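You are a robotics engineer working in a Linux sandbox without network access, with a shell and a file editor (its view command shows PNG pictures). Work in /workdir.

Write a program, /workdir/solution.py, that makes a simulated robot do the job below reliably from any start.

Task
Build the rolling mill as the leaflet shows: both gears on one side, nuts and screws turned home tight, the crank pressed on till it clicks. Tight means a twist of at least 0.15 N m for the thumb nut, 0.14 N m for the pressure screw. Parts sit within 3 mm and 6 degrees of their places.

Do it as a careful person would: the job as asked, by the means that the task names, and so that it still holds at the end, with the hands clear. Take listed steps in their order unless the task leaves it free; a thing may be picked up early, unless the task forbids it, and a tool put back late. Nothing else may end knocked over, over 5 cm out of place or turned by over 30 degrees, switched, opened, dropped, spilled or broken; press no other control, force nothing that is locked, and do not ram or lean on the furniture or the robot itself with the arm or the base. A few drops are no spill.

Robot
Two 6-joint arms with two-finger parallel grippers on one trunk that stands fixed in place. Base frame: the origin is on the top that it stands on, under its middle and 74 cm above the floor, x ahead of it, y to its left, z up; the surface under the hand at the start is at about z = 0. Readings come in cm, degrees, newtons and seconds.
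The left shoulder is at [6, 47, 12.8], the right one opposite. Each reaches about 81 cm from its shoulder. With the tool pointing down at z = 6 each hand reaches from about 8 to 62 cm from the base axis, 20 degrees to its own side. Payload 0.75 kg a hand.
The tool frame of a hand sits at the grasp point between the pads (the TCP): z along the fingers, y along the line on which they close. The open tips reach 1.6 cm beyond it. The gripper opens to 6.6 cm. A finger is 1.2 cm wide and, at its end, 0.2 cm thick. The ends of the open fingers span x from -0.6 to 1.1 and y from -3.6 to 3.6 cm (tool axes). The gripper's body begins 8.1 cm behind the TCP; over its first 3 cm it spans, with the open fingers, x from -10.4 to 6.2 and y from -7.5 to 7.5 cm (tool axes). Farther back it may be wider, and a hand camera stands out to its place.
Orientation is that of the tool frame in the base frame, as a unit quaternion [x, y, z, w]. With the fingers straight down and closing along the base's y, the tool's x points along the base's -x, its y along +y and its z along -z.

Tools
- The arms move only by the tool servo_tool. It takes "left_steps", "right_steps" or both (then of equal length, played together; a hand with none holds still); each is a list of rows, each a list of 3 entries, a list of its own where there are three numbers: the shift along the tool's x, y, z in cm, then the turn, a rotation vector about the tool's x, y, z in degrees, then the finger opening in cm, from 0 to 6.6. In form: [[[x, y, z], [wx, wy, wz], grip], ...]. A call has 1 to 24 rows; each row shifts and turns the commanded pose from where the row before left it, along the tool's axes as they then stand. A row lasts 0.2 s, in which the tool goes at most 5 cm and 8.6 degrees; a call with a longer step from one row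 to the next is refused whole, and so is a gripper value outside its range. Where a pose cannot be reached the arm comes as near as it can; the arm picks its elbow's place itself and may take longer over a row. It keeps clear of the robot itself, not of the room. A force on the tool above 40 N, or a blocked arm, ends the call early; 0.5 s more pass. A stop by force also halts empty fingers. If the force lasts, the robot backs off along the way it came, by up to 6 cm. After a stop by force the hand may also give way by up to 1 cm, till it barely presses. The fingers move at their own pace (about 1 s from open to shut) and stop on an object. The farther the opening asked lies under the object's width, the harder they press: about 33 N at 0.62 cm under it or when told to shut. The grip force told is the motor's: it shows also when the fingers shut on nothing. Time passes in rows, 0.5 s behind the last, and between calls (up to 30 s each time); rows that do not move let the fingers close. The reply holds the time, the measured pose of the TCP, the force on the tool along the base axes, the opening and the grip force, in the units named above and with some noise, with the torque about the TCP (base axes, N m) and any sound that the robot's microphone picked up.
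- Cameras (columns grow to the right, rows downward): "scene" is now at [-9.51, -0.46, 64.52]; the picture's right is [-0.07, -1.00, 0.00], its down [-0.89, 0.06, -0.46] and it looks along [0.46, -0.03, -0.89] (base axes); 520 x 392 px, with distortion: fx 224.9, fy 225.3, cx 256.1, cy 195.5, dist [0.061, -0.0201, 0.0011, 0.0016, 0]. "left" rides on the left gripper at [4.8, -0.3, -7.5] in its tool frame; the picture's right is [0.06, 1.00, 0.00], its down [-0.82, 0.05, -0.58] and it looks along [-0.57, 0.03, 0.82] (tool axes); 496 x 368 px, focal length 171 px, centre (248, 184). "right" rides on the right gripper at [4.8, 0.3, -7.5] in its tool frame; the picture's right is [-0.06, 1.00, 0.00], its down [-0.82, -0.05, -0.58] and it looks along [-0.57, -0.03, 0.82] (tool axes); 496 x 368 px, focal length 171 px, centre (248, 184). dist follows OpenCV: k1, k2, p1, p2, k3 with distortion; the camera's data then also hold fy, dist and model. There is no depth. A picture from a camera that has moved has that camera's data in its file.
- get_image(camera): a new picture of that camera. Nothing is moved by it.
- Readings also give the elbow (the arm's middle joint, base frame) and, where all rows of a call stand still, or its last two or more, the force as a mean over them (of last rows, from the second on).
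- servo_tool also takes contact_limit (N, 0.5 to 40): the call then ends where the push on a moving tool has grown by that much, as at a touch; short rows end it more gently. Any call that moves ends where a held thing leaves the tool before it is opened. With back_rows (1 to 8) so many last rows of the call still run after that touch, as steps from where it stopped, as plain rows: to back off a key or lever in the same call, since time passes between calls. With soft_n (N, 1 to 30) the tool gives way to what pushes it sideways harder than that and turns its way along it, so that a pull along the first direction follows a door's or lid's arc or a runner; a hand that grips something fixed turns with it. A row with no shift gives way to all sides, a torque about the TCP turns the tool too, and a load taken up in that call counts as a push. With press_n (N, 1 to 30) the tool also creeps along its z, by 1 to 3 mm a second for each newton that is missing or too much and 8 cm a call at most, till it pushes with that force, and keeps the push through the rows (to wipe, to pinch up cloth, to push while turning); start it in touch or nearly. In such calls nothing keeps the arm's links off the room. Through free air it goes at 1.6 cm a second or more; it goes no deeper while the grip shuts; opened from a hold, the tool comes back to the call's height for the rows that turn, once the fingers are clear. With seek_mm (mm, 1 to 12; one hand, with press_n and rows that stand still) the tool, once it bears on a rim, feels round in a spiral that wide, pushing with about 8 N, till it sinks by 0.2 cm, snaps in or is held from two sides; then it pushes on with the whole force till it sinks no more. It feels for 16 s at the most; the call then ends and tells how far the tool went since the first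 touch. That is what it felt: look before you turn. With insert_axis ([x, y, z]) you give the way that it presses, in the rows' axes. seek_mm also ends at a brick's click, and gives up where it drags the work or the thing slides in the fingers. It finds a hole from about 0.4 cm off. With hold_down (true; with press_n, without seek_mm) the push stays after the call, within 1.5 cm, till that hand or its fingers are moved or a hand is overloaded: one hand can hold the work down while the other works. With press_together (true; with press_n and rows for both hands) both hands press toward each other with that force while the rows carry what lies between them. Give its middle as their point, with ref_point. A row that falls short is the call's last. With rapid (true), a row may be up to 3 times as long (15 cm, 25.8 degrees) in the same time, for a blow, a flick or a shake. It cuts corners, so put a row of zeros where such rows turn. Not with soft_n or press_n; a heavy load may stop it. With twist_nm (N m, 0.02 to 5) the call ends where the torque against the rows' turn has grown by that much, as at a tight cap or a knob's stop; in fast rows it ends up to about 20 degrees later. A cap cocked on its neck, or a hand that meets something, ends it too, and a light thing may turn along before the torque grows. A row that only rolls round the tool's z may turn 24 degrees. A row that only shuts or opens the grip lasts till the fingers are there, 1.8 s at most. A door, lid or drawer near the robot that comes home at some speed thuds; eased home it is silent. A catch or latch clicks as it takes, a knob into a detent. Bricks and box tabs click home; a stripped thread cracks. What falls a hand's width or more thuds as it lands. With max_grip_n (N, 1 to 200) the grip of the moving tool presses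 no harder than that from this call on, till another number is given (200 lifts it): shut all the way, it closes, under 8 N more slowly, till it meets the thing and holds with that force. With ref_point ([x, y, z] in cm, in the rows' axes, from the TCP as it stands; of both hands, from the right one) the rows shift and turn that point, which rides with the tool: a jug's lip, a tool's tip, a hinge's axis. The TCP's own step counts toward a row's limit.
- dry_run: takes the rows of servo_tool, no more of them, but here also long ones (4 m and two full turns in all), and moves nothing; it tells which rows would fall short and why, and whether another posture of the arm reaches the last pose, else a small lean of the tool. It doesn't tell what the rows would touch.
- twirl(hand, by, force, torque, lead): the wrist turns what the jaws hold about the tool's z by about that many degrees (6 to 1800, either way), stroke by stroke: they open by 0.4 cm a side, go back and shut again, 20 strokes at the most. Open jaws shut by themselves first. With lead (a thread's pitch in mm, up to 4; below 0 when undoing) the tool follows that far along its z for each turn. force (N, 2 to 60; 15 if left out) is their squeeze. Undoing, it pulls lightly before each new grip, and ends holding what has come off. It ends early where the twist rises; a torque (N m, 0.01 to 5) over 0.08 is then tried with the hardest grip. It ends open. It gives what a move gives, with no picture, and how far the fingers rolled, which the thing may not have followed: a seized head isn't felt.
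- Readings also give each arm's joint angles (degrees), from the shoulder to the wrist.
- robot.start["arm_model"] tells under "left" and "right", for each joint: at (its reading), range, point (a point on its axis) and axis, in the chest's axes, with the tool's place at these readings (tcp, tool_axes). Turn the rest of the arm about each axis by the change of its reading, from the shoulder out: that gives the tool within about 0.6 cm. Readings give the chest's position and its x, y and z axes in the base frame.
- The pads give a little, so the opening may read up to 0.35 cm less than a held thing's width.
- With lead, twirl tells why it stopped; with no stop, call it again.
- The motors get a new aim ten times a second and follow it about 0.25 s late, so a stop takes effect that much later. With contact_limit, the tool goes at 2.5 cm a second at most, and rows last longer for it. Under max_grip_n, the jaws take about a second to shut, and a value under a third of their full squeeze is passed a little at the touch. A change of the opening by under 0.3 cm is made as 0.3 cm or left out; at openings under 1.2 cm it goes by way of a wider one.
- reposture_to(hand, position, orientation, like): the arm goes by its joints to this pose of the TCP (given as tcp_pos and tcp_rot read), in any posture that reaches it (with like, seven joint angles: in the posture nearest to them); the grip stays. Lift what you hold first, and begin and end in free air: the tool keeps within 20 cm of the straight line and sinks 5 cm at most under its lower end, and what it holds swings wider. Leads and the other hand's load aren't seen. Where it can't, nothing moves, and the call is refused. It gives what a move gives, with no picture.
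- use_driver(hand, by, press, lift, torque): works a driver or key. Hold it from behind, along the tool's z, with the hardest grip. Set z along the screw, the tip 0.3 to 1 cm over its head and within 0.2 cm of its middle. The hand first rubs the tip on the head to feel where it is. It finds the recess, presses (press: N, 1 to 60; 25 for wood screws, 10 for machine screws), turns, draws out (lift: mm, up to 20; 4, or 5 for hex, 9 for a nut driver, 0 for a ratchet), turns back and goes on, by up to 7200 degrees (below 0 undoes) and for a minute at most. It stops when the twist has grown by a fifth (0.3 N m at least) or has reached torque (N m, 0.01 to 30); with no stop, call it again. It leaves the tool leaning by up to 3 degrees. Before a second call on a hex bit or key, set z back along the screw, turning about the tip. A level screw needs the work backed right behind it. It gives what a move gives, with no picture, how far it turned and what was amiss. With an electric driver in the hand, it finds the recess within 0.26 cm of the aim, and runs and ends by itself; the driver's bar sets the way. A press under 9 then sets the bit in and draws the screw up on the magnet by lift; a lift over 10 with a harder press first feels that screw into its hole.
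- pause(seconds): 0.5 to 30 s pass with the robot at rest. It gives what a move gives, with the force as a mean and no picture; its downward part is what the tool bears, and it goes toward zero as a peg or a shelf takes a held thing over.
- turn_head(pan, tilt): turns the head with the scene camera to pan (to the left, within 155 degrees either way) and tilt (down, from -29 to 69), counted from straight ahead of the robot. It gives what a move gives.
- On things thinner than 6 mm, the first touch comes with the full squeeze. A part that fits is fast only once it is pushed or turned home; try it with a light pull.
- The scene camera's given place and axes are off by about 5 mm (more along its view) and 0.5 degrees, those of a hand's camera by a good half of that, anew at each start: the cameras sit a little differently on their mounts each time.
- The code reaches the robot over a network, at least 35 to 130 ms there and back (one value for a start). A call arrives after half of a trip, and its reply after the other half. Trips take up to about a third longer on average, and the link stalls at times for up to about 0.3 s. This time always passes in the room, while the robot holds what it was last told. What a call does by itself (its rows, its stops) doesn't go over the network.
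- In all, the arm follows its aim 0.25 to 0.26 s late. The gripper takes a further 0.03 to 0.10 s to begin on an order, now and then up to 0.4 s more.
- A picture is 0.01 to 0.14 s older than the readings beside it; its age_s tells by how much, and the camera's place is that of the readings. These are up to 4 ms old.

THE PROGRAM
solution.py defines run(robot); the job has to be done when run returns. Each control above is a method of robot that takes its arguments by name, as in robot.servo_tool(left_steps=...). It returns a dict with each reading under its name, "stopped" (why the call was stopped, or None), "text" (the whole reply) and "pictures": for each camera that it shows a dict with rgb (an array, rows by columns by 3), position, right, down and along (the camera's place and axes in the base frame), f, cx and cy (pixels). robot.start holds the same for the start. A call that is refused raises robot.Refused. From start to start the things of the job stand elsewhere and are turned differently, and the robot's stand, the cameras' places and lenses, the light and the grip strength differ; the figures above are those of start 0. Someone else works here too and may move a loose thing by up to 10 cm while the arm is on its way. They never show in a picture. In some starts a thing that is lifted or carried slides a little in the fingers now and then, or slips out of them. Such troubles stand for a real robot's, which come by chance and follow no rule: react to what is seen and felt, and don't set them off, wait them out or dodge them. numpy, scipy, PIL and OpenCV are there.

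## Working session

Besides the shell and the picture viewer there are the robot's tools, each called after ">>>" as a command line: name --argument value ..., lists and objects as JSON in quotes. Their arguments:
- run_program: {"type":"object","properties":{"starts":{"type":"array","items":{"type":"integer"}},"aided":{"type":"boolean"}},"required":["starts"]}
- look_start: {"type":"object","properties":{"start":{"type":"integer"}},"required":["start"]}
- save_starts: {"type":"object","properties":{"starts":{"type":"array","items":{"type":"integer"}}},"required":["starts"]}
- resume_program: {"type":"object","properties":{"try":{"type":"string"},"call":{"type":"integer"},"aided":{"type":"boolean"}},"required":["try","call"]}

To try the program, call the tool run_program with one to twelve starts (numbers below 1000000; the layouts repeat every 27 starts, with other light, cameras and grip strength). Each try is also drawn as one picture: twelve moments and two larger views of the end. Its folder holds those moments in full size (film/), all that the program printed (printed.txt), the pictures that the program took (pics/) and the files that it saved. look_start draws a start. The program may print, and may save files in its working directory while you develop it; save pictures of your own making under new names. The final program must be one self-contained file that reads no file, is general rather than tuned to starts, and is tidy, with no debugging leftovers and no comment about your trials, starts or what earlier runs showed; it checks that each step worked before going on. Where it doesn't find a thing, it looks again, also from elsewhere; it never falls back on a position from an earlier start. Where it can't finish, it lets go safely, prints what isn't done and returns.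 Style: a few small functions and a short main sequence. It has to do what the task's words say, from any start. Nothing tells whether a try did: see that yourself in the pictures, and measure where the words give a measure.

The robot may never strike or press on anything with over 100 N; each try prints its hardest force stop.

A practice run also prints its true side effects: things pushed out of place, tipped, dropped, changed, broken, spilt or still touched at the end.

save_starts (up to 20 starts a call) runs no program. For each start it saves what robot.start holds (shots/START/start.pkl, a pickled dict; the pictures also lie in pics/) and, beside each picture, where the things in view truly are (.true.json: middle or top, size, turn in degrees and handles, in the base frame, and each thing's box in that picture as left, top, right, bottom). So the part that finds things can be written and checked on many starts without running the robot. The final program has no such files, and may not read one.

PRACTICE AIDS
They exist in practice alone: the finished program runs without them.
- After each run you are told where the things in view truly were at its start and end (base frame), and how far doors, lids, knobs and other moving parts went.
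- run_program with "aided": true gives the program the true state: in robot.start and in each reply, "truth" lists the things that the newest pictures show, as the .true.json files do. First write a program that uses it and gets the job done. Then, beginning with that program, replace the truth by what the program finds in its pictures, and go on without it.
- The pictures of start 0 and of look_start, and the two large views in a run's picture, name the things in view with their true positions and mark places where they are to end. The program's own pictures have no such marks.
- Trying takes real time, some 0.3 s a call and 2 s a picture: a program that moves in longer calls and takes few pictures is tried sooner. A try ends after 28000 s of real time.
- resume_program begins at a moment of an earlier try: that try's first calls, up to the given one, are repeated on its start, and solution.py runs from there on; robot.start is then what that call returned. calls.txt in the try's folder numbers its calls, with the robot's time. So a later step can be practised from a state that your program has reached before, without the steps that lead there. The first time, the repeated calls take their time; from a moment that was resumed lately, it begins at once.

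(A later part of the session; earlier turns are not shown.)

```bash
cd /workdir; ls; cat build.sh; wc -l src/*.py
```

```text
build.sh
data.py
exp
explib.py
geo.py
kin.py
lib.py
mont.py
old
parts.py
pics
putmlp.py
runs
shots
solution.py
src
start0
t1.py
t10.py
t11.py
t12.py
t13.py
t14.py
t15.py
t16.py
t17.py
t18.py
t19.py
t2.py
t20.py
t21.py
t22.py
t23.py
t24.py
t25.py
t3.py
t4.py
t5.py
t6.py
t7.py
t8.py
t9.py
v
#!/bin/bash
# build.sh exp.py : development build; without argument: the final program
cd /workdir
if [ -z "$1" ]; then cat src/[a-z]_*.py > solution.py; else cat src/[a-y]_*.py src/dev.py "$@" > solution.py; fi
cat src/[a-y]_*.py src/dev.py > lib.py
python3 -c "import ast;ast.parse(open('solution.py').read())"
  139 src/a_geom.py
   83 src/b_models.py
  213 src/c_vision.py
  191 src/d_arm.py
   43 src/dev.py
  115 src/e_find.py
  170 src/f_plan.py
  138 src/g_bench.py
  142 src/h_skills.py
 1234 total
```

```bash
cd /workdir; cat src/a_geom.py src/b_models.py
```

```text
"""Builds the rolling mill with two arms. Lengths are in cm; poses are 4x4 matrices."""
from collections import namedtuple
from functools import lru_cache
from itertools import islice, product

import cv2
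import numpy as np
from scipy import ndimage
from scipy.optimize import least_squares
from scipy.spatial import ConvexHull
from scipy.spatial.transform import Rotation

# ---------------------------------------------------------------- geometry

X, Y, Z = np.eye(3)
RNG = np.random.default_rng(0)


class Trouble(Exception):
    """A step did not work."""


def norm(v):
    return np.linalg.norm(v, axis=-1)


def unit(v):
    return np.asarray(v, float) / np.maximum(norm(v), 1e-12)[..., None]


def angle(a, b):
    return np.degrees(np.arccos(np.clip(unit(a) @ unit(b), -1, 1)))


def pose(p=(0, 0, 0), R=np.eye(3)):
    T = np.eye(4)
    T[:3, :3], T[:3, 3] = R, p
    return T


def twist(d):
    """The pose for a shift and a rotation vector."""
    return pose(d[:3], cv2.Rodrigues(np.array(d[3:], float))[0])


def untwist(T):
    return np.r_[T[:3, 3], Rotation.from_matrix(T[:3, :3]).as_rotvec()]


def shift(x=0, y=0, z=0):
    return pose([x, y, z])


def turn(x=0, y=0, z=0):
    return twist(np.radians([0, 0, 0, x, y, z]))


def inv(T):
    return pose(-T[:3, :3].T @ T[:3, 3], T[:3, :3].T)


def move(T, points):
    return np.asarray(points, float) @ T[:3, :3].T + T[:3, 3]


def spins(axis, step):
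    return [turn(*axis * a) for a in range(0, 360, step)]


def axes(p, z, y):
    """The pose at p with this z axis and its y axis as near to y as can be."""
    x = unit(np.cross(y, z))
    return pose(p, np.c_[x, np.cross(unit(z), x), unit(z)])


def box(xs, ys, zs):
    return np.array([[x, y, z] for x in xs for y in ys for z in zs], float)


def prism(polygon, span, axis):
    return np.vstack([np.insert(np.array(polygon, float), axis, s, 1) for s in span])


def rod(radii, span, axis=2, at=(0, 0), sides=20):
    a = np.arange(sides) * 2 * np.pi / sides
    ring = np.c_[np.cos(a), np.sin(a)] * 2 / (1 + np.cos(np.pi / sides))
    return np.vstack([prism(ring * r + at, [s], axis) for r, s in zip(np.broadcast_to(radii, len(span)), span)])


def mirrored(solids, axis):
    return solids + [s * (1 - 2 * np.eye(3)[axis]) for s in solids]


class Shape:
    """A union of convex solids, each of one colour, with points sampled along its edges."""

    def __init__(self, solids, colours=0, step=.2):
        self.solids, self.corners, self.colours = solids, np.vstack(solids), np.broadcast_to(colours, len(solids))
        self.centre = (self.corners.min(0) + self.corners.max(0)) / 2
        self.radius = norm(self.corners - self.centre).max()
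        self.planes, rows = [], []
        for corners in solids:
            hull = ConvexHull(corners)
            normals = hull.equations[:, :3]
            self.planes.append(np.unique(hull.equations.round(5), axis=0))
            for (f, k), g in np.ndenumerate(hull.neighbors):
                if g > f and normals[f] @ normals[g] < .9999:
                    a, b = corners[np.delete(hull.simplices[f], k)]
                    n = max(1, round(norm(b - a) / step))
                    rows += [[a + (i + .5) / n * (b - a), unit(b - a), normals[f], normals[g]] for i in range(n)]
        p, t, n1, n2 = np.array(rows).transpose(1, 0, 2)
        cos = (n1 * n2).sum(1)[:, None]
        d1, d2 = .02 * unit(cos * n1 - n2), .02 * unit(cos * n2 - n1)
        c1, c2, e1, e2 = (self.depth(p + d + n / 200) > 0 for d, n in ((d1, n1), (d2, n2), (-d1, n1), (-d2, n2)))
        keep = (~c1 & ~c2) | (~c1 & e1) | (~c2 & e2)
        self.edges = np.stack([p, t, n1, n2], 1)[keep]
        self.skin = np.vstack([self.corners, self.edges[:, 0]])
        self.girth = len(self.seen_from(self.centre + [20, 30, 60])[0])

    def depth(self, points):
        """How deep each point lies inside (negative outside)."""
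        return np.max([-(points @ q[:, :3].T + q[:, 3]).max(1) for q in self.planes], 0)

    def hides(self, eye, points):
        hit = np.zeros(len(points), bool)
        for q in self.planes:
            rate = (points - eye) @ q[:, :3].T
            t = -(q[:, :3] @ eye + q[:, 3] + .015) / np.where(np.abs(rate) < 1e-9, 1e-9, rate)
            hit |= np.where(rate < 0, t, 0).max(1).clip(0) < np.where(rate >= 0, t, 1).min(1).clip(max=1)
        return hit

    def seen_from(self, eye):
        """The edge samples that show from there, and which of them are rims."""
        p, _, n1, n2 = self.edges.transpose(1, 0, 2)
        a, b = (n1 * (eye - p)).sum(1), (n2 * (eye - p)).sum(1)
        k = np.flatnonzero((a * b < 0) | (((n1 * n2).sum(1) < .7) & (np.maximum(a, b) > 0)))
        k = k[~self.hides(eye, p[k])]
        return self.edges[k], (a * b < 0)[k]


# ---------------------------------------------------------------- the kit and the hand

def flanges(z0, z1):
    return mirrored(mirrored([box([1.555, 1.9], [1.07, 1.35], [z0, z1])], 1), 0)


def bearing_solids():
    groove = [(0, .92), (.39, 1.02), (.68, 1.31), (.78, 1.7)]
    wall = [(.78, 0), (1.555, 0), (1.555, 3.4), (1.03, 3.4), (.78, 3.1)]
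    halves = [wall] + [[(p[0], 0), (q[0], 0), p, q] for p, q in zip(groove, groove[1:])]
    return mirrored([prism(h, [-1.35, 1.35], 1) for h in halves], 0) + flanges(0, 3.4)


def roller_solids(end):
    return [rod(1.7, [-2.9, 2.9], 1), rod(.75, [end, 6.08], 1, sides=14), rod(1.77, [6.08, 7.22], 1)]


def frame_solids():
    rounding = ((0, .35), (.1, .1), (.35, 0), (1.05, 0), (1.3, .1), (1.4, .35))
    plate = np.vstack([box([e - 7.5, 7.5 - e], [e - 6.6, 6.6 - e], [z]) for z, e in rounding])
    cheek = [box([-3.58, 3.58], [3.43, 5.37], [1.4, 7])] + mirrored([box([1.62, 3.58], [3.43, 5.37], [7, 15.6])], 0)
    pins = [rod(.3 if x * y < 0 else .25, [15.6, 17.8 if x * y < 0 else 16.6], 2, (x, y), 10)
            for x in (-2.6, 2.6) for y in (-4.4, 4.4)]
    return [plate, box([-3, 3], [-3.43, 3.43], [1.4, 5.2])] + mirrored(cheek, 1) + pins


def cradles():
    return mirrored([box([x + s * .85, x + s * 1.55], [3.6, 5.2], [.8, 3.2]) for x in (-8.5, -2) for s in (-1, 1)], 1)


TABLE, WOOD, BRONZE, BRASS, BLACK, PALE, RED, TEAL = range(8)
SHAPES = {
    'table': Shape([box([-7, 80], [-62, 62], [-3, 0])], TABLE, 20),
    'frame': Shape(frame_solids(), [TEAL] * 8 + [PALE] * 4, .3),
    'fittings board': Shape([box([-13, 13], [-10.5, 10.5], [0, .8])]
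                            + [rod(1.2, [.8, 3], 2, (9.5, y), 12) for y in (.8, 7.2)], WOOD, .4),
    'roller board': Shape([box([-12, 12], [-9.5, 9.5], [0, .8])] + cradles(), WOOD, .4),
    'leaflet': Shape([prism([(-9.65, 0), (-9.35, 0), (5, 26.5), (4.7, 26.5)], [-21, 21], 1),
                      box([-9.4, 9.65], [-21, 21], [0, .3])], PALE, .6),
    'robot': Shape([rod(5, [0, 4]), rod(3.8, [4, 9]), np.vstack([rod(3, [9]), rod(3, [40], 2, (-6, 0))])] + mirrored(
        [move(shift(6, 47) @ turn(z=22.5), rod(10.6, [0, 1], sides=8)), rod([6.5, 6.5, 6], [1, 8, 16], 2, (6, 47), 12)], 1),
        BLACK, .5),
    'bearing': Shape(bearing_solids(), BRONZE, .15),
    'block': Shape([box([-1.555, 1.555], [-1.35, 1.35], [1, 2.2]), box([-.75, .75], [-1.35, 1.35], [0, 1])]
                   + flanges(1, 2.2), BLACK, .15),
    'drive roller': Shape(roller_solids(-6.17) + [rod(.56, [-7.7, -6.17], 1, sides=12)], [PALE, PALE, BLACK, PALE]),
    'top roller': Shape(roller_solids(-5.8), [PALE, PALE, BLACK]),
    'bridge': Shape([box([-1.36, 1.36], [-3.3, 3.3], [0, 1.4])] + mirrored(
        [box([-3.6, 3.6], [3.3, 5.5], [0, 1.4]), rod(.82, [1.4, 1.8], 2, (0, 4.4), 16)], 1), [TEAL] + [TEAL, BRASS] * 2),
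    'nut': Shape([rod(.8, [0, .35], sides=16), rod(1.1, [.35, 1.41], sides=16)]
                 + [rod(.3, [z, z + .03], sides=8) for z in (-.03, 1.41)], BRASS, .15),
    'screw': Shape([rod(.3, [0, 4.72], sides=10), rod(1.45, [4.72, 5.8]), rod(1.22, [5.8, 5.97])], [PALE, PALE, RED], .15),
    'crank': Shape([rod(1.17, [0, 2.05]), box([1, 6.75], [-.73, .73], [1.13, 1.84]),
                    rod([.8, 1.17, 1.17, .8], [1.9, 2.2, 6.95, 7.25], 2, (6, 0), 16)], [BLACK, BLACK, RED]),
}

FINGER = np.vstack([box([-.15, .88], [0, .06], [1.63]), box([-1.52, 1.67], [.38, 2.06], [-2.53])])
FINGER_ROOT = np.vstack([rod(1, [.38, 6], 1, (.9, -3.8), 12), box([-2.1], [.25, 6], [-3.2]),
                         box([-2.5, 1.9], [.2, 6], [-7])])


def fingers(opening, solids=(FINGER, FINGER_ROOT)):
    return mirrored([s + Y * opening / 2 for s in solids], 1)


@lru_cache(None)
def hand(opening):
    """What a hand can bump into things with: fingers, rail, two cameras and wrist."""
    root = box([-2.4, 2.8], [.4, 2.7], [-5.5, -8])
    finger = [np.vstack([FINGER, box([-.25, .95], [.22], [1.6])]), np.vstack([FINGER[4:], root])]
    body = [box([-2.7, 2.7], [-7.5, 7.5], [-7.7, -12]), box([2.7, 6.3], [-1.9, 1.9], [-7.3, -11]),
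            box([-11.6, -2.7], [-2.3, 2.3], [-8.3, -14]), rod(4, [-12, -23], sides=8)]
    return Shape(fingers(opening, finger) + body, BLACK, .45)


def fingertips(opening):
    """The edges of the fingers that show clearly in their own hand's camera."""
    tips = Shape(fingers(opening, [FINGER]), BLACK, .1)
    x, y, z = tips.edges[:, 0].T
    tips.edges = tips.edges[(z > -2.2) & ~((x > .9) & (np.abs(y) < opening / 2 + .39) & (z < .9))]
    return tips
```

```bash
cd /workdir; cat src/c_vision.py src/d_arm.py
```

```text
# ---------------------------------------------------------------- pictures

# A small colour model: from a pixel's hue and brightness, against the table's, to the shares of the eight materials.
COLOUR_FEATURES = np.float32([
    [-.66, -1.02, .15, -2.14, -.24, 2.08, -.43, .54, -.76, -1.68],
    [-5.58, .26, -3.41, -2.01, -2.01, -2.85, .44, -3.97, -1.71, 1.7],
    [1.7, 4.19, -3.28, 1.7, 4.33, -2.11, 7.15, -4.34, -8.34, -.98],
    [.3, 2.56, -4, -1.13, -.14, -.8, -2.15, -2.46, -.17, -.78],
    [-.51, .3, -.3, .07, -.3, .31, .08, .46, .3, .28],
    [.12, .42, -.41, .18, .21, .03, -.2, 0, .2, -.36],
])
COLOUR_CLASSES = np.float32([
    [-2.5, 5, 3.4, -.5, -3.5, -1.7, -5.2, 2.1, -6.2, -3.9],
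    [0, -2.7, -2.3, -.9, 1.2, 4.6, 2.3, -2.8, 1.6, 1.3],
    [-3.1, -1.7, -4.3, 1.4, .1, 1, -2.3, -3.8, -.1, 3.6],
    [-2.3, -4.9, -1.7, 1.3, -1.5, -2.5, -1.3, 1.9, 2.1, 1.6],
    [2.7, .6, 2.3, 1.7, -.1, 1.6, 4.6, -.2, 1.7, .7],
    [3.2, 1.9, 2.1, -4, 2.3, -.7, .7, .9, -.7, -1],
    [1.5, 1.3, -2.3, -.6, 4.6, -1, .9, -.4, -.8, -.7],
    [.5, .5, 2.9, 1.5, -3.1, -1.4, .3, 2.3, 2.4, -1.6],
])


def colour_shares(image, wood):
    r, g, b = np.float32(np.log(image + 4) - wood).reshape(-1, 3).T
    light = np.float32([1, 3 * (wood[0] - wood[2] - .4), 3 * (wood.mean() - 4.8)]) @ COLOUR_FEATURES[[0, 4, 5]]
    hidden = COLOUR_FEATURES[1:4].T @ [r - b, 2 * r - 3 * g + b, (r + g + b) / 3] + light[:, None]
    odds = np.exp(COLOUR_CLASSES @ np.tanh(hidden))
    return (odds / odds.sum(0)).reshape(8, *image.shape[:2])


def sample(image, uv):
    uv = np.asarray(uv, np.float32)
    values = cv2.remap(image, uv.reshape(len(uv), -1, 2), None, cv2.INTER_LINEAR)
    return values.reshape(uv.shape[:-1] + image.shape[2:])


class Picture:
    """A picture with its camera's pose T; `free` marks the pixels that the hand does not cover."""

    def __init__(self, data):
        R = Rotation.from_matrix(np.c_[data['right'], data['down'], data['along']]).as_matrix()
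        self.T, self.rgb = pose(data['position'], R), data['rgb']
        self.f = np.array([data['f'], data.get('fy', data['f'])])
        self.c = np.array([data['cx'], data['cy']]) - .5
        self.dist = np.array(data.get('dist', np.zeros(5)), float)
        self.smooth = cv2.GaussianBlur(self.rgb.astype(np.float32), (0, 0), .6)
        self.free = np.ones(self.rgb.shape[:2], np.uint8)
        self.shares = None

    def wood_tone(self):
        """The colour of the lit table top, against which all other colours are judged."""
        uv = self.project(np.mgrid[0:45:.5, -40:40:.5, :1].reshape(3, -1).T)[:, None]
        tone = np.log(sample(self.smooth, uv)[sample(self.free, uv) > 0] + 4)
        tone = tone[np.abs(tone[:, 0] - tone[:, 2] - .65) < .55]
        return np.median(tone[tone.mean(1) > np.percentile(tone.mean(1), 60)], 0)

    def read_colours(self, wood):
        """Nothing can be told of black parts in front of the black robot."""
        self.shares = colour_shares(self.smooth, wood)
        self.shares[BLACK, self.silhouette(SHAPES['robot'].solids, pose()) > 0] = .5

    def project(self, points):
        p = (points - self.T[:3, 3]) @ self.T[:3, :3]
        xy = p[:, :2] / np.maximum(p[:, 2:], .1)
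        if self.dist.any():
            k1, k2, p1, p2, _ = self.dist
            r = np.minimum((xy ** 2).sum(1, keepdims=True), 4)
            xy = xy * (1 + r * (k1 + r * k2) + 2 * xy @ [[p2], [p1]]) + r * [p2, p1]
        return xy * self.f + self.c

    def sees(self, points):
        return sample(self.free, self.project(points)[:, None])[:, 0] > 0

    def paint(self, shape, T):
        """The shape's colour at each pixel of a window round it (-1 beside it), and the window's corner."""
        points = move(T, shape.corners)
        uv = self.project(points).clip(-400, 900)
        corner, cuts = np.floor(uv.min(0)) - 4, np.cumsum([0] + [len(s) for s in shape.solids])
        window = np.full((np.ceil(uv.max(0)) - corner + 5).astype(int)[::-1], -1, np.int16)
        pixels = np.round((uv - corner) * 8).astype(np.int32)
        for k in np.argsort(-np.add.reduceat(norm(points - self.T[:3, 3]), cuts[:-1]) / np.diff(cuts)):
            cv2.fillConvexPoly(window, cv2.convexHull(pixels[cuts[k]:cuts[k + 1]]), int(shape.colours[k]), shift=3)
        return window, corner

    def silhouette(self, solids, T):
        mask = np.zeros_like(self.free)
        for corners in solids:
            points = move(T, corners)
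            if ((points - self.T[:3, 3]) @ self.T[:3, 2]).max() > .3:
                uv = np.round(self.project(points).clip(-3000, 3000) * 8).astype(np.int32)
                cv2.fillConvexPoly(mask, cv2.convexHull(uv), 1, shift=3)
        return mask

    def crop(self, corner, size, colours):
        """A window of the free pixels and of these colours' shares."""
        return [cv2.warpAffine(layer, np.c_[np.eye(2), -corner], tuple(map(int, size[::-1])), flags=cv2.INTER_NEAREST)
                for layer in [self.free] + [self.shares[colour] for colour in colours]]

    def votes(self, shape, T, offsets):
        """For each offset of the shape: the pixels in it that have its colour, less those that have not."""
        window, corner = self.paint(shape, T)
        centre = move(T, shape.centre)
        shifts = self.project(centre + offsets) - self.project(centre[None])
        r = min(int(np.abs(shifts).max()) + 1, 80)
        free, *shares = self.crop(corner - r, np.add(window.shape, 2 * r), set(shape.colours))
        total = sum(cv2.matchTemplate((2 * share - 1) * free, np.float32(window == colour), cv2.TM_CCORR)
                    for colour, share in zip(set(shape.colours), shares))
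        return sample(total, shifts[:, None] + r)[:, 0]

    def outline(self, shape, T, others=()):
        """The shape's visible edge points, their pixels, their outward normals there and which are rims."""
        eye = self.T[:3, 3]
        edges, rim = shape.seen_from(move(inv(T), eye))
        if not len(edges):
            return np.zeros((0, 3)), np.zeros((0, 2)), np.zeros((0, 2)), rim
        p, t, n1, n2 = edges.transpose(1, 0, 2)
        uv, along, out = (self.project(move(T, p + .05 * d)) for d in (0, t, n1 + n2))
        normals = unit(along - uv) @ [[0, 1], [-1, 0]]
        normals *= np.where((normals * (out - uv)).sum(1) < 0, -1, 1)[:, None]
        depth = (move(T, p) - eye) @ self.T[:3, 2]
        ok = (depth > 1) & (norm(along - uv) * depth > .01 * self.f[0]) & self.sees(move(T, p))
        for other in others:
            ok &= ~other.shape.hides(move(inv(other.T), eye), move(inv(other.T) @ T, p))
        return p[ok], uv[ok], normals[ok], rim[ok]

    def nearest_edges(self, uv, normals, rim, colours, reach):
        """How far along each normal the nearest step in the picture lies, and how clear it is (0 to 1)."""
        r = max(2.5 * reach, 2)
        d = np.arange(-r - 1.5, r + 1.51, .5)
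        lines = uv[:, None] + d[:, None] * normals[:, None]
        side = (normals @ [[0, 1], [-1, 0]])[:, None]
        profile = sum(sample(self.smooth, lines + k * side) for k in (-1, 0, 1)) / 3
        g = norm(profile[:, 3:-1] - profile[:, 1:-3]) * (sample(self.free, lines[:, 2:-2]) > 0)
        before, here, after = g[:, :-2], g[:, 1:-1], g[:, 2:]
        clear = (here >= after) * (here > before) * here ** 2 / (here ** 2 + 25)
        weight = np.exp(-.3 * (d[3:-3] / reach) ** 2)
        if self.shares is not None:
            own = sum(sample(self.shares[colour], lines) for colour in set(colours))
            weight = weight * (1 + 3 * rim[:, None] * (own[:, :-6] - own[:, 6:]).clip(-.2, 1))
        k = np.arange(len(uv)), (clear * weight).argmax(1)
        fine = .25 * (before - after)[k] / np.minimum((before - 2 * here + after)[k], -1e-6)
        return d[3:-3][k[1]] + fine.clip(-.5, .5), clear[k]


Fit = namedtuple('Fit', 'T match evidence')  # match: the share of rims found; evidence: all edges found, less those missed


def fit(pictures, shape, T, spread=(2, 2, 2, .15, .15, .15), reaches=(4, 3, 2, 1.5, 1, 1), others=(), pivot=None):
    """Moves the shape from about T onto the pictures' edges. The spread of its shift and turn is along the pivot's axes."""
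    P = inv(T) @ (pose(move(T, shape.centre)) if pivot is None else pivot)
    start, prior = T @ P, np.diag(1 / np.square(spread))
    for reach in reaches:
        rows = []
        for picture in pictures:
            p, uv, normals, rim = picture.outline(shape, T, others)
            if len(p):
                C, p = inv(picture.T) @ T @ P, move(inv(P), p)
                seen = move(C, p)
                a = normals * picture.f / seen[:, 2:]
                G = np.c_[a, -(a * seen[:, :2]).sum(1) / seen[:, 2]] @ C[:3, :3]
                rows.append((np.c_[G, np.cross(p, G)], *picture.nearest_edges(uv, normals, rim, shape.colours, reach), rim))
        if sum(row[3].sum() for row in rows) < 10:
            return Fit(T, 0, 0)
        J, gap, clear, rim = map(np.concatenate, zip(*rows))
        off, step = untwist(inv(start) @ T @ P), np.zeros(6)
        for _ in range(4):
            weight = clear / (reach ** 2 + ((gap - J @ step) / .4) ** 2)
            step = np.linalg.solve(J.T @ (J * weight[:, None]) + prior, J.T @ (weight * gap) - prior @ off)
        T = T @ P @ twist(step) @ inv(P)
    miss = np.abs(gap - J @ step)
    return Fit(T, np.mean((clear * (miss < .7))[rim]), np.sum(clear * (miss < 1) - .25) / (shape.girth * len(pictures)))


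def contrast(pictures, shape, T):
    """How much more of the shape's colours there is in its outline than round it, up to 1."""
    sums = np.zeros((2, 2))
    for picture in pictures:
        window, corner = picture.paint(shape, T)
        free, *shares = picture.crop(corner, window.shape, set(shape.colours))
        near, far = (cv2.dilate(np.uint8(window >= 0), np.ones((k, k), np.uint8)) for k in (3, 9))
        own = sum(share * (window == colour) for colour, share in zip(set(shape.colours), shares))
        sums += [[(mask * free * values).sum(), (mask * free).sum()]
                 for mask, values in ((window >= 0, own), (far - near, sum(shares)))]
    return np.subtract(*(sums[:, 0] / (sums[:, 1] + 1)))


def lattice(reach, step):
    return np.stack(np.meshgrid(*(np.arange(-(r // step), r // step + 1) * step for r in reach)), -1).reshape(-1, 3)


def best_pose(pictures, shape, guesses, offsets, keep=4, **options):
    """Tries each guess with each offset by its colours and fits the best of them. Gives pose and score."""
    votes = np.array([sum(picture.votes(shape, T, offsets) for picture in pictures) for T in guesses])
    fits = [fit(pictures, shape, pose(offsets[votes[k].argmax()]) @ guesses[k], **options)
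            for k in np.argsort(-votes.max(1))[:keep]]
    return max(((f.T, (f.evidence + contrast(pictures, shape, f.T)) / 2) for f in fits), key=lambda found: found[1])


def colour_spots(pictures, colours, size, grid, known):
    """The places in a grid that most pictures show in these colours, the likeliest first. Known things are left out."""
    points, total, weights = grid.reshape(-1, 3), 0, 0
    for picture in pictures:
        uv = picture.project(points).reshape(len(grid), -1, 2)
        explained = picture.silhouette([move(t.T, s) for t in known for s in t.shape.solids], pose())
        weight = sample(picture.free * (1 - cv2.dilate(explained, np.ones((5, 5), np.uint8))), uv).ravel()
        weight = weight / np.maximum(norm(points - picture.T[:3, 3]), 20) ** 3
        total, weights = total + weight * sample(picture.shares[colours].sum(0), uv).ravel(), weights + weight
    value = (total / (weights + .3 * 20. ** -3)) ** 2
    value = ndimage.gaussian_filter(value.reshape(grid.shape[:3]), size / norm(points[1] - points[0]), mode='constant')
    peaks = np.flatnonzero((value == ndimage.maximum_filter(value, 5)) & (value > .08))
    return points[peaks[np.argsort(-value.ravel()[peaks])]]

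# ---------------------------------------------------------------- the arms

UPPER_ARM, FOREARM, HAND, ELBOW_OFFSET = 30.594, 30., 19.97, np.arctan(.2)
LOWEST, HIGHEST = np.radians([[-170, -100, 33, -150, 12, -170], [170, 66, 174, 150, 122, 170]])
DEAD_BAND = np.radians([.15, .62, .36, .15, .18, .2])
CALIBRATION_SPREAD = np.r_[np.radians([1.2, .5, .5, 3, 2, 2.5]), .8, .6, .1, np.radians([.2, .2]),
                           .04, .04, .04, np.radians([.15, .15, .15])]
OPEN = 6.6


def about(axis, radians):
    return cv2.Rodrigues(axis * radians)[0]


def down(x, y, z, heading=0, lean=0):
    """A tool pose with the fingers down, leaning by `lean` toward `heading`, where its camera looks."""
    return shift(x, y, z) @ turn(z=heading) @ turn(y=180 - lean)


class Arm:
    """One arm. It learns where its tool truly is, and leads each joint through its friction."""

    def __init__(self, robot, side):
        self.robot, self.side, self.sign = robot, side, 1 if side == 'left' else -1
        self.shoulder = np.add(robot.start['chest position'], robot.start['arm_model'][side]['point'][1])
        self.errors, self.sightings = np.zeros(len(CALIBRATION_SPREAD)), []
        self.note(robot.start)
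        self.aim, self.goal, self.droop, self.way = self.q, self.q, np.zeros(6), np.zeros(6)
        self.grip, self.load, self.width, self.wood = OPEN, None, 0, None
        self.told_mount = self.mount = inv(self.forward(self.q)) @ Picture(robot.start['pictures'][side]).T

    # Kinematics as read from the motors.

    def forward(self, q):
        waist, forearm = about(Z, q[0]), about(Y, q[1] + q[2])
        wrist = self.elbow(q) + waist @ forearm[:, 2] * FOREARM
        R = waist @ forearm @ about(Z, q[3]) @ about(Y, q[4]) @ about(Z, q[5])
        return pose(wrist + HAND * R[:, 2], R)

    def elbow(self, q):
        return self.shoulder + about(Z, q[0]) @ about(Y, q[1] + ELBOW_OFFSET)[:, 2] * UPPER_ARM

    def backward(self, T, near):
        """The joint angles for a tool pose, with the wrist turned like `near`."""
        x, y, z = wrist = T[:3, 3] - HAND * T[:3, 2] - self.shoulder
        bend = np.arccos(np.clip((wrist @ wrist - UPPER_ARM ** 2 - FOREARM ** 2) / (2 * UPPER_ARM * FOREARM), -1, 1))
        lift = np.arctan2(np.hypot(x, y), z) - np.arctan2(FOREARM * np.sin(bend), UPPER_ARM + FOREARM * np.cos(bend))
        R = (about(Z, np.arctan2(y, x)) @ about(Y, lift + bend)).T @ T[:3, :3]
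        sign = 1 if R[0, 2] * np.cos(near[3]) + R[1, 2] * np.sin(near[3]) >= 0 else -1
        roll, pitch = np.arctan2(sign * R[1, 2], sign * R[0, 2]), sign * np.arccos(np.clip(R[2, 2], -1, 1))
        rest = (about(Z, roll) @ about(Y, pitch)).T @ R
        return np.array([np.arctan2(y, x), lift - ELBOW_OFFSET, bend + ELBOW_OFFSET, roll, pitch,
                         np.arctan2(rest[1, 0], rest[0, 0])])

    # True kinematics: the joints' zero errors, their sag and a shift of the base are added.

    def joint_errors(self, q, errors):
        reach = np.sin(q[1] + q[2])
        return errors[:6] + np.r_[0, errors[9] * (reach + np.sin(q[1] + ELBOW_OFFSET) - 1.3), errors[10] * (reach - .8), 0, 0, 0]

    def tool_at(self, q, errors):
        return pose(errors[6:9]) @ self.forward(q + self.joint_errors(q, errors))

    def camera_at(self, q, errors):
        return self.tool_at(q, errors) @ self.mount @ twist(errors[11:])

    def joints_for(self, T, near=np.zeros(6)):
        q = self.backward(pose(-self.errors[6:9]) @ T, near)
        return q - self.joint_errors(q - self.errors[:6], self.errors)

    def within_reach(self, q):
        """Inside the joints' ranges, with the left elbow kept in from the wall."""
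        return np.all((LOWEST < q) & (q < HIGHEST)) and self.elbow(q)[1] < abs(self.shoulder[1]) + 8

    @property
    def tool(self):
        return self.tool_at(self.q, self.errors)

    def calibrate(self, q, camera, at):
        """Learns the errors from one more true camera pose, which was measured on a thing at `at`."""
        self.sightings.append((q, inv(camera) @ pose(at), pose(-np.array(at))))

        def misfit(errors):
            gaps = [untwist(A @ self.camera_at(joints, errors) @ B) for joints, B, A in self.sightings]
            return np.r_[np.ravel(gaps / np.repeat([.05, .004], 3)), errors / CALIBRATION_SPREAD]
        self.errors = least_squares(misfit, self.errors, x_scale=CALIBRATION_SPREAD, loss='soft_l1', f_scale=2,
                                    max_nfev=6).x

    # Readings and pictures.

    def note(self, reply):
        self.reply, self.opening = reply, reply[self.side + '_opening']
        T = pose(reply[self.side + '_tcp_pos'], Rotation.from_quat(reply[self.side + '_tcp_rot']).as_matrix())
        self.q = self.backward(T, np.radians(reply[self.side + '_joint angles'][1:]) * -self.sign)
        return reply

    def look(self):
        picture = Picture(self.robot.get_image(camera=self.side)['pictures'][self.side])
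        picture.q = self.backward(picture.T @ inv(self.told_mount), self.q)
        picture.T, picture.tool = self.camera_at(picture.q, self.errors), self.tool_at(picture.q, self.errors)
        covered = picture.silhouette(fingers(self.opening), picture.T @ inv(self.mount))
        covered[310:] = 1
        picture.free = cv2.erode(1 - covered, np.ones((5, 5), np.uint8), borderValue=0)
        self.wood = picture.wood_tone() if self.wood is None else self.wood
        picture.read_colours(self.wood)
        return picture

    def find_mount(self):
        """Measures where the camera truly sits on the hand, from the open fingers' edges."""
        picture = self.look()
        picture.T, picture.free, picture.shares = self.mount, np.ones_like(picture.free), None
        hand, match, _ = fit([picture], fingertips(self.opening), pose(), (.3, .3, .3, .004, .004, .004),
                          (10, 8, 8, 6, 6, 4, 3, 2, 1.5, 1, 1), pivot=pose())
        self.mount = inv(hand) @ self.mount
        return match

    # Motion.

    def line(self, start, T, step):
        """Joint angles along the straight way from the joint angles `start` to the tool pose T."""
        end, begin = self.joints_for(T, start), self.tool_at(start, self.errors)[:3, 3]
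        count = int(max(norm(T[:3, 3] - begin) / step, np.degrees(np.abs(end - start)).max() / min(6, 4 * step))) + 1
        path = []
        for t in np.arange(1, count + 1) / count:
            q = start + t * (end - start)
            path.append(self.joints_for(pose(begin + t * (T[:3, 3] - begin), self.tool_at(q, self.errors)[:3, :3]), q))
        return path

    def path(self, poses, step):
        path = [self.goal]
        for T in poses:
            path += self.line(path[-1], T, step)
        return path[1:]

    def rows_to(self, aim):
        """The servo rows that take the commanded pose to these joint angles."""
        start, end = self.forward(self.aim), self.forward(aim)
        d = untwist(inv(start) @ end)
        count = int(max(norm(d[:3]) / 4.9, np.degrees(norm(d[3:])) / 8.5)) + 1
        self.aim = aim
        return [[(about(d[3:], -k / count) @ d[:3] / count).tolist(), np.degrees(d[3:] / count).tolist(), self.grip]
                for k in range(count)]

    def follow(self, path, free=True, **options):
        """Moves through joint angles. After a move in free air it learns how far the arm droops."""
        rows = []
        for q in path:
            self.way = np.clip(self.way + np.degrees(q - self.goal) / .15, -1, 1)
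            rows += self.rows_to(q - self.droop + DEAD_BAND * self.way)
            self.goal = q
        for k in range(0, len(rows), 24):
            if self.call('servo_tool', **{self.side + '_steps': rows[k:k + 24]}, **options)['stopped']:
                self.settle()
                return False
        if free:
            self.droop, self.goal = self.droop + np.clip(self.q - self.goal, -.03, .03), self.q
        return True

    def call(self, control, **options):
        return self.note(getattr(self.robot, control)(**options))

    def settle(self):
        """Takes up the commanded pose again after the robot has set it to where the arm stands."""
        self.aim, self.goal, self.way = self.q, self.q, np.zeros(6)

    def go(self, *poses, step=3., **options):
        path = self.path(poses, step)
        if not all(self.within_reach(q) for q in path):
            raise Trouble(f'the {self.side} arm cannot reach there')
        return self.follow(path, **options)

    def set_grip(self, opening, **options):
        self.grip = float(np.clip(opening, 0, OPEN))
        self.call('servo_tool', **{self.side + '_steps': [[[0, 0, 0], [0, 0, 0], self.grip]]}, **options)

    def aim_at(self, T, way):
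        """Comes up to a pose along `way`, again and again till the joints' friction leaves the load on that line."""
        side, point = unit(np.cross(way, T[:3, 3] - self.shoulder)), np.r_[self.load.T[:3, 3], 1]
        for k in range(12):
            droop = self.droop
            self.go(pose(.5 * side - 1.6 * way) @ T, pose(-.6 * way) @ T, T, step=.7)
            self.droop = droop + (self.droop - droop) * max(.35, 1 / (k + 1))
            off = ((self.tool - T) @ point)[:3]
            if norm(np.cross(off, way)) < .035 + .004 * k and abs(off @ way) < .15:
                return

    def check_load(self):
        if self.load and abs(self.opening - self.width + .1) > .35:
            kind, self.load = self.load.kind, None
            raise Trouble(f'the {kind} is not in the fingers')
```

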